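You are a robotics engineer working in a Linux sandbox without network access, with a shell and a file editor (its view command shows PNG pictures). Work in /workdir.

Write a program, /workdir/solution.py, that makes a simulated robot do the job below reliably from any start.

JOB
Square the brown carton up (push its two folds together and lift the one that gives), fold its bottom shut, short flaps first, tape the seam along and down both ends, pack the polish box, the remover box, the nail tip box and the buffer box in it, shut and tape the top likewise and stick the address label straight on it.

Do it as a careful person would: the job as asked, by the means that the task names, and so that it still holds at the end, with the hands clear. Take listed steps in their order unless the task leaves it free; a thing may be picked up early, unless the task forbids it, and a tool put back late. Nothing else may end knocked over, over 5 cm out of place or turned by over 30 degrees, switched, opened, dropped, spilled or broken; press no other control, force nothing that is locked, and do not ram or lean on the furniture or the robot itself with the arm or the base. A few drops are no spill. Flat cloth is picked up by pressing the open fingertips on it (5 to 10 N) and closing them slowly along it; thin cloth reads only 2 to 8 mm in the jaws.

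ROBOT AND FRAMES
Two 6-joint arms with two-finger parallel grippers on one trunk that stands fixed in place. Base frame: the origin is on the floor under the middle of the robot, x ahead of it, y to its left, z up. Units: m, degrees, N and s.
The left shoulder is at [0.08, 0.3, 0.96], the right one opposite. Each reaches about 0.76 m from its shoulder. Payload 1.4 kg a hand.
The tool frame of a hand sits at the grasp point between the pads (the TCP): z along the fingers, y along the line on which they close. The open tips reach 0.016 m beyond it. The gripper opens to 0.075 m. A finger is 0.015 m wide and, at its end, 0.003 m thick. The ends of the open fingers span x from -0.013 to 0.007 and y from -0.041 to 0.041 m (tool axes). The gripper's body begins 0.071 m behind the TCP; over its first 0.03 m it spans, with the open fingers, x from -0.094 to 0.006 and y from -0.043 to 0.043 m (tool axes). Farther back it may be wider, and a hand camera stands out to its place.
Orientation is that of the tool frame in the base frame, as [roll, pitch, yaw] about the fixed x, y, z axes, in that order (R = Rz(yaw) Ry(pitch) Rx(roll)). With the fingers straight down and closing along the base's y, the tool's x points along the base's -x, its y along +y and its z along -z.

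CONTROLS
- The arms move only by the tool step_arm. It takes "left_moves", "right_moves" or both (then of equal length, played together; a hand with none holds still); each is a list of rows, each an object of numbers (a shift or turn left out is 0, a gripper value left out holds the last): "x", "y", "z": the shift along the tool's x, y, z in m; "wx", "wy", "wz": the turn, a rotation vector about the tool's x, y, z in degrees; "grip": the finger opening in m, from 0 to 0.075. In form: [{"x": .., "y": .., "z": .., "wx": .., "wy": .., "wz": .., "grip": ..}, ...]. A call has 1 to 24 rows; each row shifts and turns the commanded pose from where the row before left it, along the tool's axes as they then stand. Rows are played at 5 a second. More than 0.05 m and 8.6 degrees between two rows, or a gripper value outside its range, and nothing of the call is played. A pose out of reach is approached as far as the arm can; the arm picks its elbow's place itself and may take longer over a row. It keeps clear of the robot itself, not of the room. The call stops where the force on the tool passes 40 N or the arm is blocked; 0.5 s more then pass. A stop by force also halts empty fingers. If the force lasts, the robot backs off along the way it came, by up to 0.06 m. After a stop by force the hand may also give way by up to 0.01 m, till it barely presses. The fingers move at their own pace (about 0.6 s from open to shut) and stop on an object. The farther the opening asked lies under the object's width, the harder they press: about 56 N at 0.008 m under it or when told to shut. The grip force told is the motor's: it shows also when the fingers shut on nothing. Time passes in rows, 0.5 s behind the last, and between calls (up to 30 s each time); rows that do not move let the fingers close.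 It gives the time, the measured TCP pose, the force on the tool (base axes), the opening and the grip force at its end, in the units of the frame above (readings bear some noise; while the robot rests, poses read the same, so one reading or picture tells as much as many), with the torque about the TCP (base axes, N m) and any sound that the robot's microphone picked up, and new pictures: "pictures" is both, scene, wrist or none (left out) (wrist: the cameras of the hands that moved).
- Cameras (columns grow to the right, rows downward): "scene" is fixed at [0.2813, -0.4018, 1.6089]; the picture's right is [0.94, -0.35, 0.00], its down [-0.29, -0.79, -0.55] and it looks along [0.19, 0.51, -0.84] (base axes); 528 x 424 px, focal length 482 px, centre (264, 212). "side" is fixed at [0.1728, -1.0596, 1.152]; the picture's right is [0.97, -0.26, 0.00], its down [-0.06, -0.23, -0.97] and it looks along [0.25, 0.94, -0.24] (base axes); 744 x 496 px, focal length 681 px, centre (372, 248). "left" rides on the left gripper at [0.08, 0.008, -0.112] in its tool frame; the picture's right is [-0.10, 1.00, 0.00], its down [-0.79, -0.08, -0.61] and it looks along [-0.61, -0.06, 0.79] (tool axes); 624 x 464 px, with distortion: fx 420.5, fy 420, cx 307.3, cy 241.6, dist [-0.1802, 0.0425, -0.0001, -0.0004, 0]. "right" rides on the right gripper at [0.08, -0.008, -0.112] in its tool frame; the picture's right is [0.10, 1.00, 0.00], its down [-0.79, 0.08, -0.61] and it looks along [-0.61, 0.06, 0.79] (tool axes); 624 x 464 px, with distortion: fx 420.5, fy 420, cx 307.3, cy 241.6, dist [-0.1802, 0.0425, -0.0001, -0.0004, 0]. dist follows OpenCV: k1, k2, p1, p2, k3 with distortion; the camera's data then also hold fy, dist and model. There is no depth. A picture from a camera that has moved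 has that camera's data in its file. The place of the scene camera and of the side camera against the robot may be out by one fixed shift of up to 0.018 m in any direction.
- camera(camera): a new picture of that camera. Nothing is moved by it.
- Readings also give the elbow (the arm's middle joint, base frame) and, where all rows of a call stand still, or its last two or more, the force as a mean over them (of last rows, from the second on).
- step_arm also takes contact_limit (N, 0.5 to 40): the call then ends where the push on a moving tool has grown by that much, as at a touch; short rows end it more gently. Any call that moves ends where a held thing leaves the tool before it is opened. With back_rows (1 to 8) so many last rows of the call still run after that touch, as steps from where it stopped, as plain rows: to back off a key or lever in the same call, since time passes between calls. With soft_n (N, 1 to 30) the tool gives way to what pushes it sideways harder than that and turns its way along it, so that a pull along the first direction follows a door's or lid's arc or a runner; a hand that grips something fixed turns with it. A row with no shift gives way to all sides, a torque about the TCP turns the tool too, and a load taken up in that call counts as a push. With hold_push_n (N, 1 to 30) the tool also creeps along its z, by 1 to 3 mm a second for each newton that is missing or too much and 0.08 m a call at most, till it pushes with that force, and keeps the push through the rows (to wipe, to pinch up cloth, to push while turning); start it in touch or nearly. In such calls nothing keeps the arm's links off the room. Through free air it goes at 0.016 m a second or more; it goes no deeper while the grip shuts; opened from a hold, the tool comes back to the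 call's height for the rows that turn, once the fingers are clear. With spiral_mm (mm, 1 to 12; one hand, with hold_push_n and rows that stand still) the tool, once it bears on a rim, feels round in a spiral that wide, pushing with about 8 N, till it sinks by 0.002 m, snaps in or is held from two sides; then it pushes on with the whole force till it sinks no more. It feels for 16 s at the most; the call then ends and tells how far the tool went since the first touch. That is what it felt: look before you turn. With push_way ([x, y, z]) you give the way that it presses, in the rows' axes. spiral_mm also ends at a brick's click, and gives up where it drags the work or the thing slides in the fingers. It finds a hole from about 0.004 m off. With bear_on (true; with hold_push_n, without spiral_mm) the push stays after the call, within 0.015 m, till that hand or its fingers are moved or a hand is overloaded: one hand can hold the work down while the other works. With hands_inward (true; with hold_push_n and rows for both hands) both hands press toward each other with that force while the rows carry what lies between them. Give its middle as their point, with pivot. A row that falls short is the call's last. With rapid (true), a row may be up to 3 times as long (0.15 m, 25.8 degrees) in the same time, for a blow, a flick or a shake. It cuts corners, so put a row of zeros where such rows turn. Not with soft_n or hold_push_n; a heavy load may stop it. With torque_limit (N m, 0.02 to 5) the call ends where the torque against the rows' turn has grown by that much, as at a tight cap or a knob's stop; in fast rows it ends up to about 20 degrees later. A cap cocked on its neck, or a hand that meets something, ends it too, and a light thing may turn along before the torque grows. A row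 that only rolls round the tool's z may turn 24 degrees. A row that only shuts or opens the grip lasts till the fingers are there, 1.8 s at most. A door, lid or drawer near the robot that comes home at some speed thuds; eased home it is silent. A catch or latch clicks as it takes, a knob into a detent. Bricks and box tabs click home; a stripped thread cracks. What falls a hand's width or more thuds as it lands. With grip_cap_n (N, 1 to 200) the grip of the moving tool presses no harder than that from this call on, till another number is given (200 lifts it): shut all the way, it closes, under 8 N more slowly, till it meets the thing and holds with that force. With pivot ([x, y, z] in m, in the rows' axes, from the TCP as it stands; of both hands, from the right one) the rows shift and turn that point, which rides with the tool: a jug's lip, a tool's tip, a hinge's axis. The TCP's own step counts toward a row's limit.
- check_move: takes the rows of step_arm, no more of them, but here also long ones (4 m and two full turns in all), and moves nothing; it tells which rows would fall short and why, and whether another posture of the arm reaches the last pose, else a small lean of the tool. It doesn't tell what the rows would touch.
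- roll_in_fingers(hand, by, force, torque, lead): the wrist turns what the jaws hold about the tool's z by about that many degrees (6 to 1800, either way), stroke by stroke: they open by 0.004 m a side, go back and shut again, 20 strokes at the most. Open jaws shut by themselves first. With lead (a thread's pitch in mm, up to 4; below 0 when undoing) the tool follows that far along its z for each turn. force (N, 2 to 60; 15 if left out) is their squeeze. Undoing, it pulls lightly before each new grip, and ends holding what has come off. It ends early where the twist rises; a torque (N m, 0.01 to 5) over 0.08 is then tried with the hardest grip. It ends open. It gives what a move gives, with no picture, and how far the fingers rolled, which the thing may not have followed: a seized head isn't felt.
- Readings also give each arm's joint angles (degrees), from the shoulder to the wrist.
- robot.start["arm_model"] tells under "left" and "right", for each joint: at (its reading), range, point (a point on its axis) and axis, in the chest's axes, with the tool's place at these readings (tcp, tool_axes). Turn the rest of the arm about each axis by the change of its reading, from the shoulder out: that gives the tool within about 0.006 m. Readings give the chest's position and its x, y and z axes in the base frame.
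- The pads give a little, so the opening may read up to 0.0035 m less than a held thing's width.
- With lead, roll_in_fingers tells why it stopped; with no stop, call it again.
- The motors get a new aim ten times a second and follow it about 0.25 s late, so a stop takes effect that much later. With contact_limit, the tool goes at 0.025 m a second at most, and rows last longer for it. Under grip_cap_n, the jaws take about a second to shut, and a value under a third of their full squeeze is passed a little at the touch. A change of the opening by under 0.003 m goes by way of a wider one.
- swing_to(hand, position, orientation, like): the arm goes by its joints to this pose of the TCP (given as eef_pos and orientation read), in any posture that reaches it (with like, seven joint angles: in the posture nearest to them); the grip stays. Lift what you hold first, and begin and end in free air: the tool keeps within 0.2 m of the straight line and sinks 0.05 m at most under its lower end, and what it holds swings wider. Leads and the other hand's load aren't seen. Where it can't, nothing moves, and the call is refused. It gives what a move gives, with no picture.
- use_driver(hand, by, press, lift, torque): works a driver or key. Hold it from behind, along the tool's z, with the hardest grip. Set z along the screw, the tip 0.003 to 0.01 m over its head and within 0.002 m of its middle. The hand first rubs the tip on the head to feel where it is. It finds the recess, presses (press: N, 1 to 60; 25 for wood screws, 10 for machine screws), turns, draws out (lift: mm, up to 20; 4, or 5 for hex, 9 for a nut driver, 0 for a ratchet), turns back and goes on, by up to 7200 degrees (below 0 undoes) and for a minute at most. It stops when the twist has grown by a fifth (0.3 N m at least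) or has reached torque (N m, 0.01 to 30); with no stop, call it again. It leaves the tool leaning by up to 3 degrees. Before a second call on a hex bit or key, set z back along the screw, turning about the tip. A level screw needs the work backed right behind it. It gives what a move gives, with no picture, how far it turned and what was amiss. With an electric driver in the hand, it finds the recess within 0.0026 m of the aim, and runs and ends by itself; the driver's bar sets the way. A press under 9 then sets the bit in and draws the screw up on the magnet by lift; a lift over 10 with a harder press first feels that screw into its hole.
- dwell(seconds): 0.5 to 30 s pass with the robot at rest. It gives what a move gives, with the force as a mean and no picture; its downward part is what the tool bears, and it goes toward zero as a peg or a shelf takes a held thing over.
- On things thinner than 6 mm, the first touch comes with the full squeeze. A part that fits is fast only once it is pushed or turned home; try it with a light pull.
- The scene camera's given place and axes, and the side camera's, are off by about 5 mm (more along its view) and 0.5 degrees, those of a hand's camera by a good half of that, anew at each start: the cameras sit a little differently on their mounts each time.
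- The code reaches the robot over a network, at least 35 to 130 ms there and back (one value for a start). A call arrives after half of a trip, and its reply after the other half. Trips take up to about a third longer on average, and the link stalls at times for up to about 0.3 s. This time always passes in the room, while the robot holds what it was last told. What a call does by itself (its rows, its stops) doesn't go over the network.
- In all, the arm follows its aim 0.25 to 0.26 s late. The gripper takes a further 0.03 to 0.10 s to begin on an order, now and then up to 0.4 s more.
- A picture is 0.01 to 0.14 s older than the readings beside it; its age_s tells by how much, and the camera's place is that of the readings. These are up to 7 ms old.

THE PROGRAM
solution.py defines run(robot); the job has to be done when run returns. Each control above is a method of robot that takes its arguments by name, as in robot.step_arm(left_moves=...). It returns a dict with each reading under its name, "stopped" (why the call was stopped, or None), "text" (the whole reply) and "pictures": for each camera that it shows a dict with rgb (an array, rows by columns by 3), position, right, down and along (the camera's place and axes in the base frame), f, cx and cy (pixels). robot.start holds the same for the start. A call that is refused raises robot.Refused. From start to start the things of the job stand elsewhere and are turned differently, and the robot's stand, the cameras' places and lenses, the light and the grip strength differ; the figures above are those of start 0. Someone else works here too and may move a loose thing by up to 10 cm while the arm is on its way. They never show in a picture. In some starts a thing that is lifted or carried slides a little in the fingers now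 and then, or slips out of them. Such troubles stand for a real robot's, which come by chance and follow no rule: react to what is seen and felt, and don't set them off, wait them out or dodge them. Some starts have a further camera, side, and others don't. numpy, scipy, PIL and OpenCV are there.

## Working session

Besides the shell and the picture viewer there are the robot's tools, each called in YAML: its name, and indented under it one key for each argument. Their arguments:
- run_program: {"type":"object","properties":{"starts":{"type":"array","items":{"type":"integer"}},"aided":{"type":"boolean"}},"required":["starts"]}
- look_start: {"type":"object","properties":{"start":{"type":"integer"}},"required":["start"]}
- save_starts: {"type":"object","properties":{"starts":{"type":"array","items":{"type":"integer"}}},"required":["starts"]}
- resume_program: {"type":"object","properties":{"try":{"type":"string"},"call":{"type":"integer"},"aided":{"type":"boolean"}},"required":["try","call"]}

Start 0 reads:
time: 0.0
left_eef_pos: [0.3263, 0.2996, 1.0128]
left_orientation: [179.7, 0.0, 180.0]
left_ft_force: [-0.6, 0.5, -0.2]
left_wrist_torque: [0.05, 0.0, 0.0]
left_gripper_width: 0.075
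left_grasp_force: 0.0
left_joint angles: [0.3, 8.8, 0.0, 87.6, 83.6, 90.3, 0.2]
left_elbow: [0.1228, 0.3017, 1.222]
right_eef_pos: [0.2719, -0.0228, 0.9638]
right_orientation: [179.8, 0.0, -179.8]
right_ft_force: [-0.5, -0.8, -0.3]
right_wrist_torque: [-0.01, 0.0, -0.04]
right_gripper_width: 0.0748
right_grasp_force: 0.1
right_joint angles: [47.2, 23.3, 0.0, 80.1, 76.4, 89.8, 47.1]
right_elbow: [0.1464, -0.2069, 1.2007]
chest position: [-0.0001, 0.0002, 0.9599]
chest axes: [[1.0, 0.0004, 0.0], [-0.0004, 1.0, 0.0], [0.0, 0.0, 1.0]]
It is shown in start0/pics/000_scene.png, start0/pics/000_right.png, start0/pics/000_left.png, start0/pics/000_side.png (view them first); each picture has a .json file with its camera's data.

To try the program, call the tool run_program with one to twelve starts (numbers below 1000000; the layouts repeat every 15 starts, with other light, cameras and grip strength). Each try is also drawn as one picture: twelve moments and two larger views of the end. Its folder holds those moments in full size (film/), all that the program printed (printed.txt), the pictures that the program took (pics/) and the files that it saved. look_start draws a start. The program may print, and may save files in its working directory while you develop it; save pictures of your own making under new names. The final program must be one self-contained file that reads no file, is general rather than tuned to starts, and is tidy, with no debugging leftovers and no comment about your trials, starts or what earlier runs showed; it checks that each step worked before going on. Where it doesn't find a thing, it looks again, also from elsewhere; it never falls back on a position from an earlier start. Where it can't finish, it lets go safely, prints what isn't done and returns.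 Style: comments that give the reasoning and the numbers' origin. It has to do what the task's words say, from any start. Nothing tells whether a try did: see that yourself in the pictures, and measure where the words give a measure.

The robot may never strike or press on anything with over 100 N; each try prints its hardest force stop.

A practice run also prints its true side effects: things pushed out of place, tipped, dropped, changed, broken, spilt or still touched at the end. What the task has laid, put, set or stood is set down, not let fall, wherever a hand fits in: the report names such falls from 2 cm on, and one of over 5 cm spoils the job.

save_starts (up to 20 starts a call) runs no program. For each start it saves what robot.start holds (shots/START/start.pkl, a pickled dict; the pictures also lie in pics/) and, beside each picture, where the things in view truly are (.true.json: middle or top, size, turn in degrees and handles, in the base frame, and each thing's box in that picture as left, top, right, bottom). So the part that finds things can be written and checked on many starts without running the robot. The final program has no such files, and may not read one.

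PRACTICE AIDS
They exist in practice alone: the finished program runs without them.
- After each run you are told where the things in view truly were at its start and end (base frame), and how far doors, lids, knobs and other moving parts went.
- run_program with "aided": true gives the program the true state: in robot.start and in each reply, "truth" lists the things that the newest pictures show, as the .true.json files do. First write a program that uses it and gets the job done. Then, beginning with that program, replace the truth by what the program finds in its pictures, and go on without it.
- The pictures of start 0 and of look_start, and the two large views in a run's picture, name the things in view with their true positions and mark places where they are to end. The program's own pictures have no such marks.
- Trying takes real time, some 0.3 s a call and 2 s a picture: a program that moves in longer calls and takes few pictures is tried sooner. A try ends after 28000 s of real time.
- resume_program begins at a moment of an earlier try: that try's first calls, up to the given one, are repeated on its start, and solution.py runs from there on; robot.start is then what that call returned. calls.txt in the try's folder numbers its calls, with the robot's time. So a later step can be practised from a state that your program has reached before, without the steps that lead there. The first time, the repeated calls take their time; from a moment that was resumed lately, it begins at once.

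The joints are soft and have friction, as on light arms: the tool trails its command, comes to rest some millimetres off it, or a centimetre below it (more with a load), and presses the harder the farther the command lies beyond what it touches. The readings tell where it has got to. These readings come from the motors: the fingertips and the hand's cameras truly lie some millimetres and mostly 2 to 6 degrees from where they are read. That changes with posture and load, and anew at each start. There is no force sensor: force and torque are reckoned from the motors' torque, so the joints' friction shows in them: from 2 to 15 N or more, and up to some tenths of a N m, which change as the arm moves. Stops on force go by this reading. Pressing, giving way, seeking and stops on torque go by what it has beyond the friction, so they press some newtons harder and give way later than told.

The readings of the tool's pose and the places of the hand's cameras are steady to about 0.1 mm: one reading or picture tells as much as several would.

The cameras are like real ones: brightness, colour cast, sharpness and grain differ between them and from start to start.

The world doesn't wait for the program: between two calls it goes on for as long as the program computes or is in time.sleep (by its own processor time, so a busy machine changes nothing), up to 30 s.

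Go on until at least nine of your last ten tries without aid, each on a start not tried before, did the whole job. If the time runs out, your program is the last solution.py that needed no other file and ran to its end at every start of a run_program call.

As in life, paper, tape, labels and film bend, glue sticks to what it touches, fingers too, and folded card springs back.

```bash
cd /workdir; ls -laR . | head -50; cat start0/pics/*.json; nproc; free -g
```

```text
.:
total 16
drwxr-xr-x  4 agent agent 4096 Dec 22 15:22 .
drwxr-xr-x 22 root  root  4096 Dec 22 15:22 ..
drwxr-xr-x  2 agent agent 4096 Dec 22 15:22 pics
drwxr-xr-x  3 agent agent 4096 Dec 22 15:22 start0

./pics:
total 8
drwxr-xr-x 2 agent agent 4096 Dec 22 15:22 .
drwxr-xr-x 4 agent agent 4096 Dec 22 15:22 ..

./start0:
total 12
drwxr-xr-x 3 agent agent 4096 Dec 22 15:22 .
drwxr-xr-x 4 agent agent 4096 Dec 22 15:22 ..
drwxr-xr-x 2 agent agent 4096 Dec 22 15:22 pics

./start0/pics:
total 1536
drwxr-xr-x 2 agent agent   4096 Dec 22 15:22 .
drwxr-xr-x 3 agent agent   4096 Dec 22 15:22 ..
-rw-r--r-- 1 agent agent    279 Jan  1  1970 000_left.json
-rw-r--r-- 1 agent agent 367116 Jan  1  1970 000_left.png
-rw-r--r-- 1 agent agent    276 Jan  1  1970 000_right.json
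-rw-r--r-- 1 agent agent 360891 Jan  1  1970 000_right.png
-rw-r--r-- 1 agent agent    199 Jan  1  1970 000_scene.json
-rw-r--r-- 1 agent agent 334606 Jan  1  1970 000_scene.png
-rw-r--r-- 1 agent agent    198 Jan  1  1970 000_side.json
-rw-r--r-- 1 agent agent 478040 Jan  1  1970 000_side.png
{"position": [0.2468, 0.3075, 1.1245], "right": [0.0976, 0.9952, 0.0054], "down": [0.7874, -0.0805, 0.6112], "along": [0.6087, -0.0554, -0.7915], "f": 420.5, "cx": 307.3, "cy": 241.6, "fy": 420.0, "dist": [-0.1802, 0.0425, -0.0001, -0.0004, 0], "model": "radial", "age_s": 0.038}{"position": [0.1913, -0.0315, 1.0751], "right": [-0.1007, 0.995, 0.004], "down": [0.787, 0.0772, 0.6121], "along": [0.6087, 0.0648, -0.7908], "f": 420.5, "cx": 307.3, "cy": 241.6, "fy": 420.0, "dist": [-0.1802, 0.0425, -0.0001, -0.0004, 0], "model": "radial", "age_s": 0.035}{"position": [0.2813, -0.4018, 1.6089], "right": [0.9382, -0.3461, 0.0], "down": [-0.2901, -0.7865, -0.5453], "along": [0.1887, 0.5116, -0.8383], "f": 481.6, "cx": 264.0, "cy": 212.0, "age_s": 0.033}{"position": [0.1728, -1.0596, 1.152], "right": [0.9663, -0.2574, 0.0], "down": [-0.0614, -0.2306, -0.9711], "along": [0.2499, 0.9384, -0.2386], "f": 681.4, "cx": 372.0, "cy": 248.0, "age_s": 0.028}2
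               total        used        free      shared  buff/cache   available
Mem:               3           0           3           0           0           3
Swap:              0           0           0
```

View /workdir/start0/pics/000_scene.png

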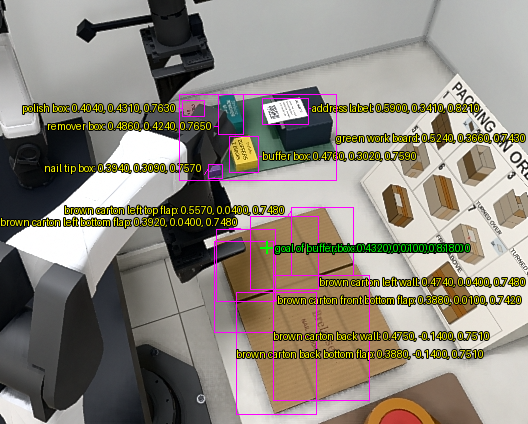

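View /workdir/start0/pics/000_side.png

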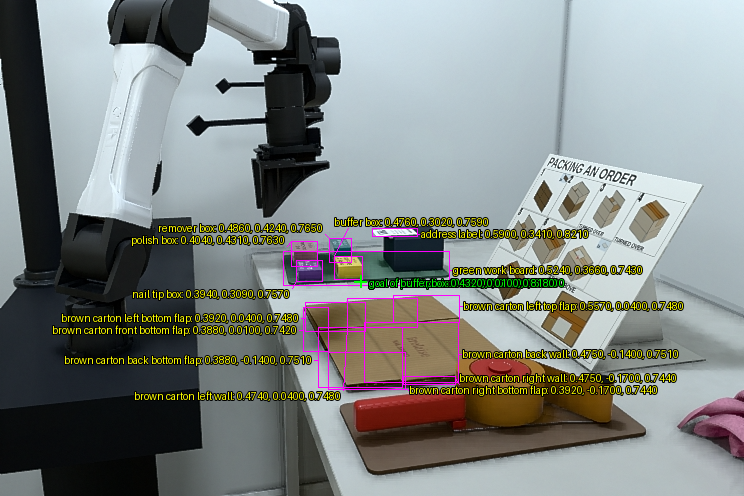

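View /workdir/start0/pics/000_left.png

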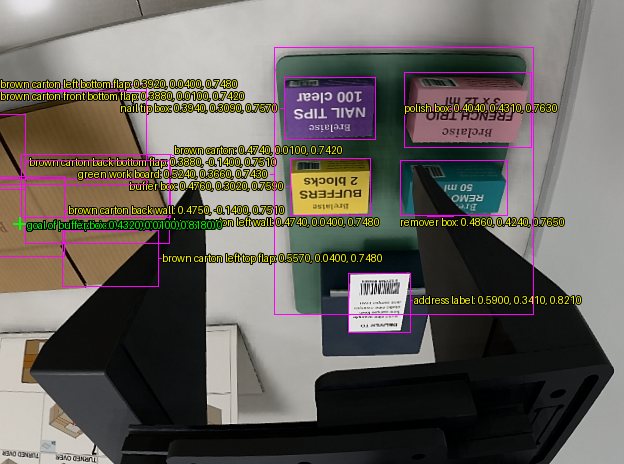

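View /workdir/start0/pics/000_right.png

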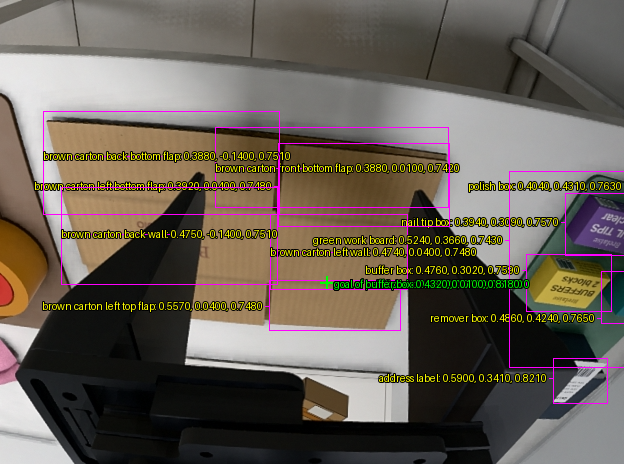

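save_starts:
  starts: [0,1,2,3,4,5,6,7,8,9,10,11,12,13,14,15,16,17,18,19]

```text
shots/0: start.pkl, pics/000_scene.true.json, pics/000_right.true.json, pics/000_left.true.json, pics/000_side.true.json
shots/1: start.pkl, pics/000_scene.true.json, pics/000_right.true.json, pics/000_left.true.json, pics/000_side.true.json
shots/2: start.pkl, pics/000_scene.true.json, pics/000_right.true.json, pics/000_left.true.json, pics/000_side.true.json
shots/3: start.pkl, pics/000_scene.true.json, pics/000_right.true.json, pics/000_left.true.json, pics/000_side.true.json
shots/4: start.pkl, pics/000_scene.true.json, pics/000_right.true.json, pics/000_left.true.json, pics/000_side.true.json
shots/5: start.pkl, pics/000_scene.true.json, pics/000_right.true.json, pics/000_left.true.json, pics/000_side.true.json
shots/6: start.pkl, pics/000_scene.true.json, pics/000_right.true.json, pics/000_left.true.json, pics/000_side.true.json
shots/7: start.pkl, pics/000_scene.true.json, pics/000_right.true.json, pics/000_left.true.json, pics/000_side.true.json
shots/8: start.pkl, pics/000_scene.true.json, pics/000_right.true.json, pics/000_left.true.json, pics/000_side.true.json
shots/9: start.pkl, pics/000_scene.true.json, pics/000_right.true.json, pics/000_left.true.json, pics/000_side.true.json
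shots/10: start.pkl, pics/000_scene.true.json, pics/000_right.true.json, pics/000_left.true.json, pics/000_side.true.json
shots/11: start.pkl, pics/000_scene.true.json, pics/000_right.true.json, pics/000_left.true.json, pics/000_side.true.json
shots/12: start.pkl, pics/000_scene.true.json, pics/000_right.true.json, pics/000_left.true.json, pics/000_side.true.json
shots/13: start.pkl, pics/000_scene.true.json, pics/000_right.true.json, pics/000_left.true.json, pics/000_side.true.json
shots/14: start.pkl, pics/000_scene.true.json, pics/000_right.true.json, pics/000_left.true.json, pics/000_side.true.json
shots/15: start.pkl, pics/000_scene.true.json, pics/000_right.true.json, pics/000_left.true.json, pics/000_side.true.json
shots/16: start.pkl, pics/000_scene.true.json, pics/000_right.true.json, pics/000_left.true.json, pics/000_side.true.json
shots/17: start.pkl, pics/000_scene.true.json, pics/000_right.true.json, pics/000_left.true.json, pics/000_side.true.json
shots/18: start.pkl, pics/000_scene.true.json, pics/000_right.true.json, pics/000_left.true.json, pics/000_side.true.json
shots/19: start.pkl, pics/000_scene.true.json, pics/000_right.true.json, pics/000_left.true.json, pics/000_side.true.json
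```

```bash
cd /workdir; ls shots/0 shots/0/pics; cat shots/0/pics/000_side.true.json | python3 -m json.tool --compact | head -c 9000; python3 -c "
import pickle
s=pickle.load(open('shots/0/start.pkl','rb'))
for k,v in s.items():
    if k!='pictures': print(k,':',v)
for k,v in s['pictures'].items(): print(k,{a:b for a,b in v.items() if a!='rgb'})
"; python3 -c "import sys;print(sys.version)"; pip list 2>/dev/null
```

```text
shots/0:
pics
start.pkl

shots/0/pics:
000_left.json
000_left.png
000_left.true.json
000_right.json
000_right.png
000_right.true.json
000_scene.json
000_scene.png
000_scene.true.json
000_side.json
000_side.png
000_side.true.json
{"time_s":0.0,"things":[{"name":"brown carton","centre":[0.474,0.01,0.742],"size":[0.21,0.096,0.004],"yaw":-90.0,"tilt":0,"foot_top_z":[0.74,0.743]},{"name":"polish box","centre":[0.404,0.431,0.763],"size":[0.098,0.05,0.034],"yaw":-95.0,"tilt":0,"foot_top_z":[0.746,0.78],"box":[291,241,317,266]},{"name":"brown carton inside","top":[0.432,0.01,0.818],"size":[0.198,0.138],"yaw":-90.0},{"name":"remover box","centre":[0.486,0.424,0.765],"size":[0.096,0.038,0.038],"yaw":-95.0,"tilt":0,"foot_top_z":[0.746,0.784],"box":[329,238,351,262]},{"name":"nail tip box","centre":[0.394,0.309,0.757],"size":[0.078,0.048,0.022],"yaw":-95.0,"tilt":0,"foot_top_z":[0.746,0.768],"box":[296,260,322,281]},{"name":"buffer box","centre":[0.476,0.302,0.759],"size":[0.076,0.05,0.027],"yaw":-95.0,"tilt":0,"foot_top_z":[0.746,0.773],"box":[334,256,362,279]},{"name":"address label","centre":[0.59,0.341,0.821],"size":[0.06,0.09,0.0],"yaw":-95.0,"tilt":0,"foot_top_z":[0.82,0.822],"box":[372,228,417,236]},{"name":"brown carton front bottom flap","centre":[0.388,0.01,0.742],"handles":[[0.358,0.044,0.742]],"moves":"turns","axis":[0.0,1.0,0.0],"pivot":[0.426,0.01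,0.742],"now":0.0,"shut_open":[90.0,0.0],"box":[303,307,328,351]},{"name":"brown carton left bottom flap","centre":[0.392,0.04,0.748],"handles":[[0.362,0.016,0.749]],"moves":"turns","axis":[0.0,-1.0,0.03],"pivot":[0.43,0.04,0.748],"now":0.0,"shut_open":[90.0,0.0],"box":[305,302,365,331]},{"name":"brown carton back bottom flap","centre":[0.388,-0.14,0.751],"handles":[[0.358,-0.174,0.751]],"moves":"turns","axis":[0.0,-1.0,0.0],"pivot":[0.426,-0.14,0.751],"now":0.0,"shut_open":[90.0,0.0],"box":[318,327,402,387]},{"name":"brown carton right bottom flap","centre":[0.392,-0.17,0.744],"handles":[[0.362,-0.146,0.744]],"moves":"turns","axis":[0.0,1.0,-0.03],"pivot":[0.43,-0.17,0.744],"now":-0.0,"shut_open":[90.0,0.0],"box":[328,352,405,389]},{"name":"brown carton left wall","centre":[0.474,0.04,0.748],"moves":"turns","axis":[-1.0,0.0,0.0],"pivot":[0.475,-0.035,0.749],"now":2.0,"shut_open":[90.0,0.0],"box":[347,298,417,327]},{"name":"brown carton back wall","centre":[0.475,-0.14,0.751],"moves":"turns","axis":[-1.0,0.0,0.0],"pivot":[0.475,-0.245,0.749],"now":178.0,"shut_open":[90.0,0.0],"box":[364,322,458,382]},{"name":"brown carton right wall","centre":[0.475,-0.17,0.744],"moves":"turns","axis":[-1.0,0.0,0.0],"pivot":[0.475,-0.095,0.743],"now":2.0,"shut_open":[90.0,0.0],"box":[403,376,455,384]},{"name":"green work board","centre":[0.524,0.366,0.743],"size":[0.23,0.34,0.006],"yaw":-95.0,"tilt":0,"foot_top_z":[0.74,0.746],"box":[283,251,449,285]},{"name":"brown carton left top flap","centre":[0.557,0.04,0.748],"handles":[[0.587,0.04,0.748]],"moves":"turns","axis":[0.0,1.0,-0.03],"pivot":[0.519,0.04,0.748],"now":0.0,"shut_open":[90.0,0.0],"box":[393,295,459,322]}]}
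stopped : None
text : time: 0.0
left_eef_pos: [0.3263, 0.2996, 1.0128]
left_orientation: [179.7, 0.0, 180.0]
left_ft_force: [-0.6, 0.5, -0.2]
left_wrist_torque: [0.05, 0.0, 0.0]
left_gripper_width: 0.075
left_grasp_force: 0.0
left_joint angles: [0.3, 8.8, 0.0, 87.6, 83.6, 90.3, 0.2]
left_elbow: [0.1228, 0.3017, 1.222]
right_eef_pos: [0.2719, -0.0228, 0.9638]
right_orientation: [179.8, 0.0, -179.8]
right_ft_force: [-0.5, -0.8, -0.3]
right_wrist_torque: [-0.01, 0.0, -0.04]
right_gripper_width: 0.0748
right_grasp_force: 0.1
right_joint angles: [47.2, 23.3, 0.0, 80.1, 76.4, 89.8, 47.1]
right_elbow: [0.1464, -0.2069, 1.2007]
chest position: [-0.0001, 0.0002, 0.9599]
chest axes: [[1.0, 0.0004, 0.0], [-0.0004, 1.0, 0.0], [0.0, 0.0, 1.0]]
time : 0.0
left_eef_pos : [0.3263, 0.2996, 1.0128]
left_orientation : [179.7, 0.0, 180.0]
left_ft_force : [-0.6, 0.5, -0.2]
left_wrist_torque : [0.05, 0.0, 0.0]
left_gripper_width : 0.075
left_grasp_force : 0.0
left_joint angles : [0.3, 8.8, 0.0, 87.6, 83.6, 90.3, 0.2]
left_elbow : [0.1228, 0.3017, 1.222]
right_eef_pos : [0.2719, -0.0228, 0.9638]
right_orientation : [179.8, 0.0, -179.8]
right_ft_force : [-0.5, -0.8, -0.3]
right_wrist_torque : [-0.01, 0.0, -0.04]
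right_gripper_width : 0.0748
right_grasp_force : 0.1
right_joint angles : [47.2, 23.3, 0.0, 80.1, 76.4, 89.8, 47.1]
right_elbow : [0.1464, -0.2069, 1.2007]
chest position : [-0.0001, 0.0002, 0.9599]
chest axes : [[1.0, 0.0004, 0.0], [-0.0004, 1.0, 0.0], [0.0, 0.0, 1.0]]
arm_model : {'left': {'at': [0.27, 8.83, 0.0, 87.61, 83.59, 90.33, 0.23], 'range': [[-148.0, 173.0], [-88.0, 118.0], [0.0, 0.0], [2.0, 175.0], [-88.0, 88.0], [2.0, 178.0], [-118.0, 118.0]], 'point': [[0.06, 0.3, -0.0409], [0.08, 0.2999, 0.0], [0.08, 0.2999, 0.0], [0.1205, 0.2997, 0.2609], [0.3707, 0.2985, 0.293], [0.4101, 0.2984, 0.219], [0.3706, 0.2987, 0.1837]], 'axis': [[0.0, 0.0, -1.0], [0.0047, 1.0, 0.0], [0.0, 0.0, 0.0], [0.0047, 1.0, 0.0], [0.0047, 1.0, 0.0], [1.0, -0.0047, -0.0005], [0.0005, -0.0057, 1.0]], 'slides': [False, False, False, False, False, False, False], 'tcp': [0.3266, 0.2995, 0.0528], 'tool_axes': [[-1.0, 0.0007, 0.0005], [0.0007, 1.0, 0.0057], [-0.0005, 0.0057, -1.0]]}, 'right': {'at': [47.2, 23.29, 0.0, 80.11, 76.44, 89.82, 47.07], 'range': [[-148.0, 173.0], [-88.0, 118.0], [0.0, 0.0], [2.0, 175.0], [-88.0, 88.0], [2.0, 178.0], [-118.0, 118.0]], 'point': [[0.06, -0.3, -0.0409], [0.0736, -0.2853, 0.0], [0.0736, -0.2853, 0.0], [0.1445, -0.2087, 0.2425], [0.3159, -0.0237, 0.2441], [0.3429, 0.0055, 0.1702], [0.316, -0.0234, 0.1348]], 'axis': [[0.0, 0.0, 1.0], [-0.7337, 0.6795, 0.0], [0.0, 0.0, 0.0], [-0.7337, 0.6795, 0.0], [-0.7337, 0.6795, 0.0], [-0.6795, -0.7337, -0.0028], [-0.0003, 0.0042, -1.0]], 'slides': [False, False, False, False, False, False, False], 'tcp': [0.272, -0.0229, 0.0038], 'tool_axes': [[-1.0, -0.0023, 0.0003], [-0.0023, 1.0, 0.0042], [-0.0003, 0.0042, -1.0]]}}
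scene {'position': array([ 0.2813, -0.4018,  1.6089]), 'right': array([ 0.9382, -0.3461,  0.    ]), 'down': array([-0.2901, -0.7865, -0.5453]), 'along': array([ 0.1887,  0.5116, -0.8383]), 'f': 481.6, 'cx': 264.0, 'cy': 212.0, 'age_s': 0.033}
right {'position': array([ 0.1913, -0.0315,  1.0751]), 'right': array([-0.1007,  0.995 ,  0.004 ]), 'down': array([0.787 , 0.0772, 0.6121]), 'along': array([ 0.6087,  0.0648, -0.7908]), 'f': 420.5, 'cx': 307.3, 'cy': 241.6, 'fy': 420.0, 'dist': array([-1.802e-01,  4.250e-02, -1.000e-04, -4.000e-04,  0.000e+00]), 'model': 'radial', 'age_s': 0.035}
left {'position': array([0.2468, 0.3075, 1.1245]), 'right': array([0.0976, 0.9952, 0.0054]), 'down': array([ 0.7874, -0.0805,  0.6112]), 'along': array([ 0.6087, -0.0554, -0.7915]), 'f': 420.5, 'cx': 307.3, 'cy': 241.6, 'fy': 420.0, 'dist': array([-1.802e-01,  4.250e-02, -1.000e-04, -4.000e-04,  0.000e+00]), 'model': 'radial', 'age_s': 0.038}
side {'position': array([ 0.1728, -1.0596,  1.152 ]), 'right': array([ 0.9663, -0.2574,  0.    ]), 'down': array([-0.0614, -0.2306, -0.9711]), 'along': array([ 0.2499,  0.9384, -0.2386]), 'f': 681.4, 'cx': 372.0, 'cy': 248.0, 'age_s': 0.028}
3.13.15 (main, Aug  5 2026, 12:25:43) [GCC 15.3.0]
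```

```bash
cd /workdir; python3 -c "
import json,glob,pickle
for s in range(20):
    T={}
    for f in glob.glob(f'shots/{s}/pics/*.true.json'):
        for t in json.load(open(f))['things']:
            T[t['name']]=t
    st=pickle.load(open(f'shots/{s}/start.pkl','rb'))
    print('---',s, list(st['pictures']), st['left_eef_pos'], st['right_eef_pos'], st['chest position'], st['pictures']['scene']['position'], st['pictures']['scene']['rgb'].shape, st['pictures']['left']['rgb'].shape)
    for n,t in T.items():
        if 'flap' in n or 'wall' in n: continue
        print('  ',n,t.get('centre',t.get('top')),t.get('size'),t.get('yaw'),t.get('foot_top_z'))
"; python3 -c "
import numpy, scipy, cv2, PIL; print(numpy.__version__, scipy.__version__, cv2.__version__)
import importlib
for m in ['mujoco','matplotlib','torch','sklearn','skimage','numba']:
    try: importlib.import_module(m); print(m,'ok')
    except Exception as e: print(m,'no')
"; which gcc g++ ffmpeg
```

```text
--- 0 ['scene', 'right', 'left', 'side'] [0.3263, 0.2996, 1.0128] [0.2719, -0.0228, 0.9638] [-0.0001, 0.0002, 0.9599] [ 0.2813 -0.4018  1.6089] (424, 528, 3) (464, 624, 3)
   brown carton [0.474, 0.01, 0.742] [0.21, 0.096, 0.004] -90.0 [0.74, 0.743]
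   polish box [0.404, 0.431, 0.763] [0.098, 0.05, 0.034] -95.0 [0.746, 0.78]
   brown carton inside [0.432, 0.01, 0.818] [0.198, 0.138] -90.0 None
   remover box [0.486, 0.424, 0.765] [0.096, 0.038, 0.038] -95.0 [0.746, 0.784]
   nail tip box [0.394, 0.309, 0.757] [0.078, 0.048, 0.022] -95.0 [0.746, 0.768]
   buffer box [0.476, 0.302, 0.759] [0.076, 0.05, 0.027] -95.0 [0.746, 0.773]
   address label [0.59, 0.341, 0.821] [0.06, 0.09, 0.0] -95.0 [0.82, 0.822]
   green work board [0.524, 0.366, 0.743] [0.23, 0.34, 0.006] -95.0 [0.74, 0.746]
--- 1 ['scene', 'right', 'left', 'side'] [0.2822, 0.1773, 1.0297] [0.2593, -0.0864, 1.0051] [0.0001, -0.0, 0.9601] [ 0.3166 -0.5814  1.5542] (424, 528, 3) (464, 624, 3)
   brown carton [0.499, -0.104, 0.742] [0.21, 0.096, 0.004] -88.0 [0.74, 0.743]
   polish box [0.562, 0.319, 0.763] [0.098, 0.05, 0.034] 178.0 [0.746, 0.78]
   brown carton inside [0.457, -0.106, 0.818] [0.198, 0.138] -88.0 None
   remover box [0.559, 0.236, 0.765] [0.096, 0.038, 0.038] 178.0 [0.746, 0.784]
   nail tip box [0.439, 0.323, 0.757] [0.078, 0.048, 0.022] 178.0 [0.746, 0.768]
   buffer box [0.436, 0.24, 0.759] [0.076, 0.05, 0.027] 178.0 [0.746, 0.773]
   address label [0.481, 0.129, 0.821] [0.06, 0.09, 0.0] 178.0 [0.82, 0.822]
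   label feeder [0.48, 0.091, 0.783] [0.12, 0.118, 0.075] 178.0 [0.746, 0.821]
   green work board [0.503, 0.196, 0.743] [0.23, 0.34, 0.006] 178.0 [0.74, 0.746]
--- 2 ['scene', 'right', 'left', 'side'] [0.3493, 0.1833, 0.9639] [0.2623, -0.0759, 1.0096] [-0.0001, 0.0, 0.96] [-0.0412 -0.8389  2.1837] (424, 528, 3) (464, 624, 3)
   brown carton [0.525, -0.09, 0.742] [0.21, 0.096, 0.004] -90.0 [0.74, 0.743]
   polish box [0.627, 0.389, 0.763] [0.098, 0.05, 0.034] -178.0 [0.746, 0.78]
   brown carton inside [0.482, -0.09, 0.818] [0.198, 0.138] -90.0 None
   remover box [0.63, 0.306, 0.765] [0.096, 0.038, 0.038] -178.0 [0.746, 0.784]
   nail tip box [0.504, 0.384, 0.757] [0.078, 0.048, 0.022] -178.0 [0.746, 0.768]
   buffer box [0.507, 0.301, 0.759] [0.076, 0.05, 0.027] -178.0 [0.746, 0.773]
   address label [0.56, 0.193, 0.821] [0.06, 0.09, 0.0] -178.0 [0.82, 0.822]
   label feeder [0.561, 0.156, 0.783] [0.12, 0.118, 0.075] -178.0 [0.746, 0.821]
   green work board [0.577, 0.262, 0.743] [0.23, 0.34, 0.006] -178.0 [0.74, 0.746]
--- 3 ['scene', 'right', 'left', 'side'] [0.3268, 0.2232, 0.9633] [0.3179, -0.1025, 0.9636] [0.0, 0.0001, 0.96] [ 0.6542 -1.2409  1.9472] (424, 528, 3) (464, 624, 3)
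   brown carton [0.328, -0.053, 0.742] [0.21, 0.096, 0.004] -78.0 [0.74, 0.743]
   polish box [0.563, 0.154, 0.763] [0.098, 0.05, 0.034] 85.0 [0.746, 0.78]
   brown carton inside [0.287, -0.062, 0.818] [0.198, 0.138] -78.0 None
   remover box [0.48, 0.161, 0.765] [0.096, 0.038, 0.038] 85.0 [0.746, 0.784]
   nail tip box [0.573, 0.276, 0.757] [0.078, 0.048, 0.022] 85.0 [0.746, 0.768]
   buffer box [0.491, 0.283, 0.759] [0.076, 0.05, 0.027] 85.0 [0.746, 0.773]
   address label [0.377, 0.245, 0.821] [0.06, 0.09, 0.0] 85.0 [0.82, 0.822]
   label feeder [0.339, 0.248, 0.783] [0.12, 0.118, 0.075] 85.0 [0.746, 0.821]
   green work board [0.443, 0.219, 0.743] [0.23, 0.34, 0.006] 85.0 [0.74, 0.746]
--- 4 ['scene', 'right', 'left', 'side'] [0.3476, 0.1849, 0.9637] [0.2594, -0.0834, 1.0046] [-0.0001, -0.0, 0.9599] [ 0.4091 -0.7061  1.3852] (424, 528, 3) (464, 624, 3)
   brown carton [0.455, -0.071, 0.742] [0.21, 0.096, 0.004] -72.0 [0.74, 0.743]
   polish box [0.424, 0.329, 0.763] [0.098, 0.05, 0.034] -77.0 [0.746, 0.78]
   brown carton inside [0.415, -0.084, 0.818] [0.198, 0.138] -72.0 None
   remover box [0.505, 0.347, 0.765] [0.096, 0.038, 0.038] -77.0 [0.746, 0.784]
   nail tip box [0.451, 0.209, 0.757] [0.078, 0.048, 0.022] -77.0 [0.746, 0.768]
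   buffer box [0.532, 0.227, 0.759] [0.076, 0.05, 0.027] -77.0 [0.746, 0.773]
   address label [0.629, 0.297, 0.821] [0.06, 0.09, 0.0] -77.0 [0.82, 0.822]
   green work board [0.558, 0.302, 0.743] [0.23, 0.34, 0.006] -77.0 [0.74, 0.746]
--- 5 ['scene', 'right', 'left', 'side'] [0.3056, 0.1349, 0.9626] [0.3238, -0.0837, 0.9628] [0.0001, -0.0002, 0.9599] [ 0.2329 -0.727   1.3649] (424, 528, 3) (464, 624, 3)
   brown carton [0.482, -0.076, 0.742] [0.21, 0.096, 0.004] -98.0 [0.74, 0.743]
   polish box [0.369, 0.24, 0.763] [0.098, 0.05, 0.034] -91.0 [0.746, 0.78]
   brown carton inside [0.44, -0.07, 0.818] [0.198, 0.138] -98.0 None
   remover box [0.452, 0.239, 0.765] [0.096, 0.038, 0.038] -91.0 [0.746, 0.784]
   nail tip box [0.366, 0.117, 0.757] [0.078, 0.048, 0.022] -91.0 [0.746, 0.768]
   buffer box [0.449, 0.116, 0.759] [0.076, 0.05, 0.027] -91.0 [0.746, 0.773]
   address label [0.56, 0.162, 0.821] [0.06, 0.09, 0.0] -91.0 [0.82, 0.822]
   green work board [0.493, 0.183, 0.743] [0.23, 0.34, 0.006] -91.0 [0.74, 0.746]
--- 6 ['scene', 'right', 'left', 'side'] [0.3023, 0.1427, 0.9636] [0.3191, -0.1023, 0.9635] [0.0, -0.0, 0.9601] [ 0.4592 -0.7334  1.4475] (424, 528, 3) (464, 624, 3)
   brown carton [0.379, -0.102, 0.742] [0.21, 0.096, 0.004] -99.0 [0.74, 0.743]
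   polish box [0.382, 0.11, 0.763] [0.098, 0.05, 0.034] -14.0 [0.746, 0.78]
   brown carton inside [0.338, -0.096, 0.818] [0.198, 0.138] -99.0 None
   remover box [0.402, 0.191, 0.765] [0.096, 0.038, 0.038] -14.0 [0.746, 0.784]
   nail tip box [0.502, 0.081, 0.757] [0.078, 0.048, 0.022] -14.0 [0.746, 0.768]
   buffer box [0.522, 0.162, 0.759] [0.076, 0.05, 0.027] -14.0 [0.746, 0.773]
   address label [0.501, 0.28, 0.821] [0.06, 0.09, 0.0] -14.0 [0.82, 0.822]
--- 7 ['scene', 'right', 'left', 'side'] [0.3089, 0.1272, 0.9637] [0.3109, -0.1222, 0.9643] [0.0001, 0.0, 0.9602] [ 0.0144 -0.884   1.5875] (424, 528, 3) (464, 624, 3)
   brown carton [0.502, -0.121, 0.742] [0.21, 0.096, 0.004] -67.0 [0.74, 0.743]
   polish box [0.523, 0.099, 0.763] [0.098, 0.05, 0.034] 9.0 [0.746, 0.78]
   brown carton inside [0.464, -0.137, 0.818] [0.198, 0.138] -67.0 None
   remover box [0.51, 0.181, 0.765] [0.096, 0.038, 0.038] 9.0 [0.746, 0.784]
   nail tip box [0.645, 0.119, 0.757] [0.078, 0.048, 0.022] 9.0 [0.746, 0.768]
   buffer box [0.632, 0.201, 0.759] [0.076, 0.05, 0.027] 9.0 [0.746, 0.773]
   address label [0.567, 0.302, 0.821] [0.06, 0.09, 0.0] 9.0 [0.82, 0.822]
   green work board [0.558, 0.232, 0.743] [0.23, 0.34, 0.006] 9.0 [0.74, 0.746]
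--- 8 ['scene', 'right', 'left', 'side'] [0.3194, 0.2346, 0.9635] [0.2721, -0.0215, 0.9892] [-0.0, -0.0002, 0.9601] [ 0.1036 -0.897   1.6383] (424, 528, 3) (464, 624, 3)
   brown carton [0.408, -0.027, 0.742] [0.21, 0.096, 0.004] -79.0 [0.74, 0.743]
   polish box [0.51, 0.195, 0.763] [0.098, 0.05, 0.034] 72.0 [0.746, 0.78]
   brown carton inside [0.367, -0.035, 0.818] [0.198, 0.138] -79.0 None
   remover box [0.431, 0.22, 0.765] [0.096, 0.038, 0.038] 72.0 [0.746, 0.784]
   nail tip box [0.548, 0.312, 0.757] [0.078, 0.048, 0.022] 72.0 [0.746, 0.768]
   buffer box [0.469, 0.337, 0.759] [0.076, 0.05, 0.027] 72.0 [0.746, 0.773]
   address label [0.35, 0.326, 0.821] [0.06, 0.09, 0.0] 72.0 [0.82, 0.822]
   label feeder [0.313, 0.337, 0.783] [0.12, 0.118, 0.075] 72.0 [0.746, 0.821]
   green work board [0.408, 0.286, 0.743] [0.23, 0.34, 0.006] 72.0 [0.74, 0.746]
--- 9 ['scene', 'right', 'left', 'side'] [0.2903, 0.1664, 1.0016] [0.3053, -0.1338, 0.9636] [-0.0001, 0.0, 0.9599] [ 0.952  -0.5917  1.3463] (424, 528, 3) (464, 624, 3)
   brown carton [0.441, -0.099, 0.742] [0.21, 0.096, 0.004] -98.0 [0.74, 0.743]
   polish box [0.509, 0.089, 0.763] [0.098, 0.05, 0.034] 28.0 [0.746, 0.78]
   brown carton inside [0.399, -0.092, 0.818] [0.198, 0.138] -98.0 None
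   remover box [0.469, 0.162, 0.765] [0.096, 0.038, 0.038] 28.0 [0.746, 0.784]
   nail tip box [0.617, 0.147, 0.757] [0.078, 0.048, 0.022] 28.0 [0.746, 0.768]
   buffer box [0.578, 0.22, 0.759] [0.076, 0.05, 0.027] 28.0 [0.746, 0.773]
   address label [0.483, 0.295, 0.821] [0.06, 0.09, 0.0] 28.0 [0.82, 0.822]
--- 10 ['scene', 'right', 'left', 'side'] [0.2723, 0.2867, 0.9634] [0.2729, 0.0087, 0.9888] [-0.0001, 0.0002, 0.9598] [ 1.600e-03 -4.516e-01  1.904e+00] (424, 528, 3) (464, 624, 3)
   polish box [0.396, 0.402, 0.763] [0.098, 0.05, 0.034] -91.0 [0.746, 0.78]
   brown carton inside [0.485, 0.03, 0.818] [0.198, 0.138] -107.0 None
   remover box [0.479, 0.4, 0.765] [0.096, 0.038, 0.038] -91.0 [0.746, 0.784]
   nail tip box [0.394, 0.279, 0.757] [0.078, 0.048, 0.022] -91.0 [0.746, 0.768]
   buffer box [0.477, 0.277, 0.759] [0.076, 0.05, 0.027] -91.0 [0.746, 0.773]
   address label [0.588, 0.323, 0.821] [0.06, 0.09, 0.0] -91.0 [0.82, 0.822]
   green work board [0.52, 0.345, 0.743] [0.23, 0.34, 0.006] -91.0 [0.74, 0.746]
   label feeder [0.626, 0.323, 0.783] [0.12, 0.118, 0.075] -91.0 [0.746, 0.821]
--- 11 ['scene', 'right', 'left', 'side'] [0.2919, 0.1634, 0.9995] [0.3165, -0.1093, 0.9637] [0.0001, -0.0001, 0.9601] [0.8395 0.2249 1.6122] (424, 528, 3) (464, 624, 3)
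   brown carton [0.425, -0.09, 0.742] [0.21, 0.096, 0.004] -90.0 [0.74, 0.743]
   polish box [0.625, 0.177, 0.763] [0.098, 0.05, 0.034] 89.0 [0.746, 0.78]
   brown carton inside [0.382, -0.09, 0.818] [0.198, 0.138] -90.0 None
   remover box [0.542, 0.179, 0.765] [0.096, 0.038, 0.038] 89.0 [0.746, 0.784]
   nail tip box [0.629, 0.3, 0.757] [0.078, 0.048, 0.022] 89.0 [0.746, 0.768]
   buffer box [0.546, 0.302, 0.759] [0.076, 0.05, 0.027] 89.0 [0.746, 0.773]
   address label [0.434, 0.257, 0.821] [0.06, 0.09, 0.0] 89.0 [0.82, 0.822]
   label feeder [0.396, 0.258, 0.783] [0.12, 0.118, 0.075] 89.0 [0.746, 0.821]
--- 12 ['scene', 'right', 'left', 'side'] [0.354, 0.1748, 0.9628] [0.3096, -0.1252, 0.963] [-0.0, 0.0001, 0.9601] [ 0.8923 -0.3785  1.5024] (424, 528, 3) (464, 624, 3)
   brown carton [0.471, -0.102, 0.742] [0.21, 0.096, 0.004] -112.0 [0.74, 0.743]
   polish box [0.333, 0.25, 0.763] [0.098, 0.05, 0.034] -94.0 [0.746, 0.78]
   brown carton inside [0.432, -0.087, 0.818] [0.198, 0.138] -112.0 None
   remover box [0.416, 0.244, 0.765] [0.096, 0.038, 0.038] -94.0 [0.746, 0.784]
   nail tip box [0.324, 0.128, 0.757] [0.078, 0.048, 0.022] -94.0 [0.746, 0.768]
   buffer box [0.407, 0.122, 0.759] [0.076, 0.05, 0.027] -94.0 [0.746, 0.773]
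   address label [0.52, 0.162, 0.821] [0.06, 0.09, 0.0] -94.0 [0.82, 0.822]
   green work board [0.454, 0.186, 0.743] [0.23, 0.34, 0.006] -94.0 [0.74, 0.746]
   label feeder [0.558, 0.159, 0.783] [0.12, 0.118, 0.075] -94.0 [0.746, 0.821]
--- 13 ['scene', 'right', 'left', 'side'] [0.3058, 0.1316, 0.9628] [0.3054, -0.1343, 0.9628] [0.0, -0.0002, 0.9598] [ 0.7063 -0.6123  1.4571] (424, 528, 3) (464, 624, 3)
   brown carton [0.424, -0.13, 0.742] [0.21, 0.096, 0.004] -104.0 [0.74, 0.744]
   polish box [0.322, 0.22, 0.763] [0.098, 0.05, 0.034] -88.0 [0.746, 0.78]
   brown carton inside [0.383, -0.12, 0.819] [0.198, 0.138] -104.0 None
   remover box [0.405, 0.223, 0.765] [0.096, 0.038, 0.038] -88.0 [0.746, 0.784]
   nail tip box [0.326, 0.098, 0.757] [0.078, 0.048, 0.022] -88.0 [0.746, 0.768]
   buffer box [0.409, 0.1, 0.759] [0.076, 0.05, 0.027] -88.0 [0.746, 0.773]
   address label [0.518, 0.152, 0.821] [0.06, 0.09, 0.0] -88.0 [0.82, 0.822]
   green work board [0.449, 0.17, 0.743] [0.23, 0.34, 0.006] -88.0 [0.74, 0.746]
--- 14 ['scene', 'right', 'left', 'side'] [0.2975, 0.2591, 0.9634] [0.2737, -0.016, 0.9636] [0.0002, -0.0, 0.9599] [ 0.3453 -0.5251  1.524 ] (424, 528, 3) (464, 624, 3)
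   brown carton [0.509, -0.017, 0.742] [0.21, 0.096, 0.004] -106.0 [0.74, 0.743]
   polish box [0.437, 0.236, 0.763] [0.098, 0.05, 0.034] -16.0 [0.746, 0.78]
   brown carton inside [0.469, -0.005, 0.818] [0.198, 0.138] -106.0 None
   remover box [0.46, 0.316, 0.765] [0.096, 0.038, 0.038] -16.0 [0.746, 0.784]
   nail tip box [0.556, 0.202, 0.757] [0.078, 0.048, 0.022] -16.0 [0.746, 0.768]
   buffer box [0.579, 0.282, 0.759] [0.076, 0.05, 0.027] -16.0 [0.746, 0.773]
   address label [0.563, 0.401, 0.821] [0.06, 0.09, 0.0] -16.0 [0.82, 0.822]
   green work board [0.525, 0.341, 0.743] [0.23, 0.34, 0.006] -16.0 [0.74, 0.746]
   label feeder [0.573, 0.438, 0.783] [0.12, 0.118, 0.075] -16.0 [0.746, 0.821]
--- 15 ['scene', 'right', 'left', 'side'] [0.3101, 0.2434, 0.9984] [0.272, -0.0208, 0.9636] [-0.0001, 0.0001, 0.9601] [ 0.9284 -0.155   1.576 ] (424, 528, 3) (464, 624, 3)
   brown carton [0.474, 0.01, 0.742] [0.21, 0.096, 0.004] -90.0 [0.74, 0.743]
   polish box [0.404, 0.431, 0.763] [0.098, 0.05, 0.034] -95.0 [0.746, 0.78]
   brown carton inside [0.432, 0.01, 0.818] [0.198, 0.138] -90.0 None
   remover box [0.486, 0.424, 0.765] [0.096, 0.038, 0.038] -95.0 [0.746, 0.784]
   nail tip box [0.394, 0.309, 0.757] [0.078, 0.048, 0.022] -95.0 [0.746, 0.768]
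   buffer box [0.476, 0.302, 0.759] [0.076, 0.05, 0.027] -95.0 [0.746, 0.773]
   address label [0.59, 0.341, 0.821] [0.06, 0.09, 0.0] -95.0 [0.82, 0.822]
   green work board [0.524, 0.366, 0.743] [0.23, 0.34, 0.006] -95.0 [0.74, 0.746]
--- 16 ['scene', 'right', 'left', 'side'] [0.3415, 0.1976, 0.9635] [0.2547, -0.0971, 1.025] [-0.0, -0.0001, 0.9599] [ 0.3397 -0.5709  1.5682] (424, 528, 3) (464, 624, 3)
   brown carton [0.499, -0.104, 0.742] [0.21, 0.096, 0.004] -88.0 [0.74, 0.743]
   polish box [0.562, 0.319, 0.763] [0.098, 0.05, 0.034] 178.0 [0.746, 0.78]
   brown carton inside [0.457, -0.106, 0.818] [0.198, 0.138] -88.0 None
   remover box [0.559, 0.236, 0.765] [0.096, 0.038, 0.038] 178.0 [0.746, 0.784]
   nail tip box [0.439, 0.323, 0.757] [0.078, 0.048, 0.022] 178.0 [0.746, 0.768]
   buffer box [0.436, 0.24, 0.759] [0.076, 0.05, 0.027] 178.0 [0.746, 0.773]
   address label [0.481, 0.129, 0.821] [0.06, 0.09, 0.0] 178.0 [0.82, 0.822]
   label feeder [0.48, 0.091, 0.783] [0.12, 0.118, 0.075] 178.0 [0.746, 0.821]
   green work board [0.503, 0.196, 0.743] [0.23, 0.34, 0.006] 178.0 [0.74, 0.746]
--- 17 ['scene', 'right', 'left', 'side'] [0.3229, 0.2273, 0.9908] [0.3183, -0.1043, 0.9635] [0.0, 0.0, 0.9598] [ 0.0607 -1.0842  2.0183] (424, 528, 3) (464, 624, 3)
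   brown carton [0.525, -0.09, 0.742] [0.21, 0.096, 0.004] -90.0 [0.74, 0.743]
   polish box [0.627, 0.389, 0.763] [0.098, 0.05, 0.034] -178.0 [0.746, 0.78]
   brown carton inside [0.482, -0.09, 0.818] [0.198, 0.138] -90.0 None
   remover box [0.63, 0.306, 0.765] [0.096, 0.038, 0.038] -178.0 [0.746, 0.784]
   nail tip box [0.504, 0.384, 0.757] [0.078, 0.048, 0.022] -178.0 [0.746, 0.768]
   buffer box [0.507, 0.301, 0.759] [0.076, 0.05, 0.027] -178.0 [0.746, 0.773]
   address label [0.56, 0.193, 0.821] [0.06, 0.09, 0.0] -178.0 [0.82, 0.822]
   label feeder [0.561, 0.156, 0.783] [0.12, 0.118, 0.075] -178.0 [0.746, 0.821]
   green work board [0.577, 0.262, 0.743] [0.23, 0.34, 0.006] -178.0 [0.74, 0.746]
--- 18 ['scene', 'right', 'left', 'side'] [0.3206, 0.232, 1.022] [0.3234, -0.0873, 0.9636] [0.0001, 0.0, 0.96] [-0.1211 -1.3927  1.6853] (424, 528, 3) (464, 624, 3)
   brown carton [0.328, -0.053, 0.742] [0.21, 0.096, 0.004] -78.0 [0.74, 0.743]
   polish box [0.563, 0.154, 0.763] [0.098, 0.05, 0.034] 85.0 [0.746, 0.78]
   brown carton inside [0.287, -0.062, 0.818] [0.198, 0.138] -78.0 None
   remover box [0.48, 0.161, 0.765] [0.096, 0.038, 0.038] 85.0 [0.746, 0.784]
   nail tip box [0.573, 0.277, 0.757] [0.078, 0.048, 0.022] 85.0 [0.746, 0.768]
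   buffer box [0.49, 0.283, 0.759] [0.076, 0.05, 0.027] 85.0 [0.746, 0.773]
   address label [0.377, 0.245, 0.821] [0.06, 0.09, 0.0] 85.0 [0.82, 0.822]
   label feeder [0.339, 0.248, 0.783] [0.12, 0.118, 0.075] 85.0 [0.746, 0.821]
--- 19 ['scene', 'right', 'left', 'side'] [0.3425, 0.258, 0.9638] [0.2713, -0.0364, 0.9634] [-0.0002, -0.0, 0.96] [ 0.1698 -0.6258  1.423 ] (424, 528, 3) (464, 624, 3)
   brown carton [0.455, -0.071, 0.742] [0.21, 0.096, 0.004] -72.0 [0.74, 0.743]
   polish box [0.424, 0.329, 0.763] [0.098, 0.05, 0.034] -77.0 [0.746, 0.78]
   brown carton inside [0.415, -0.084, 0.818] [0.198, 0.138] -72.0 None
   remover box [0.505, 0.347, 0.765] [0.096, 0.038, 0.038] -77.0 [0.746, 0.784]
   nail tip box [0.451, 0.209, 0.757] [0.078, 0.048, 0.022] -77.0 [0.746, 0.768]
   buffer box [0.532, 0.227, 0.759] [0.076, 0.05, 0.027] -77.0 [0.746, 0.773]
   address label [0.629, 0.298, 0.821] [0.06, 0.09, 0.0] -77.0 [0.82, 0.822]
   green work board [0.558, 0.302, 0.743] [0.23, 0.34, 0.006] -77.0 [0.74, 0.746]
2.3.5 1.16.1 4.12.0
mujoco ok
matplotlib no
torch no
sklearn no
skimage no
numba nowhich: no gcc in (/usr/local/sbin:/usr/local/bin:/usr/sbin:/usr/bin:/sbin:/bin)
which: no g++ in (/usr/local/sbin:/usr/local/bin:/usr/sbin:/usr/bin:/sbin:/bin)
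which: no ffmpeg in (/usr/local/sbin:/usr/local/bin:/usr/sbin:/usr/bin:/sbin:/bin)
```

```bash
cd /workdir; mkdir -p dev v; cat > dev/mont.py <<'E'
import sys,cv2,numpy as np
def mont(files,out,cols=3,scale=1.0,labels=None):
    ims=[cv2.imread(f) if isinstance(f,str) else f for f in files]
    ims=[cv2.resize(i,None,fx=scale,fy=scale,interpolation=cv2.INTER_AREA if scale<1 else cv2.INTER_CUBIC) for i in ims]
    h=max(i.shape[0] for i in ims);w=max(i.shape[1] for i in ims)
    rows=(len(ims)+cols-1)//cols
    M=np.zeros((rows*h,cols*w,3),np.uint8)
    for k,i in enumerate(ims):
        i=i.copy()
        l=labels[k] if labels else ('/'.join(files[k].split('/')[-3:]) if isinstance(files[k],str) else str(k))
        cv2.putText(i,l,(3,12),0,0.4,(0,0,255),1)
        M[k//cols*h:k//cols*h+i.shape[0],k%cols*w:k%cols*w+i.shape[1]]=i
    cv2.imwrite(out,M)
if __name__=='__main__':
    mont(sys.argv[4:],sys.argv[1],int(sys.argv[2]),float(sys.argv[3]))
E
python3 dev/mont.py v/a.png 3 1 shots/{0,1,2,3,4,5,6,7,8}/pics/000_scene.png; python3 dev/mont.py v/b.png 3 1 shots/{9,10,11,12,13,14,15,17,18}/pics/000_scene.png; python3 dev/mont.py v/c.png 3 0.7 shots/{1,2,3,4,5,6,7,8,9,10,11,12}/pics/000_side.png; python3 -c "import mujoco; print(mujoco.__version__)"
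```

```text
3.10.0
```

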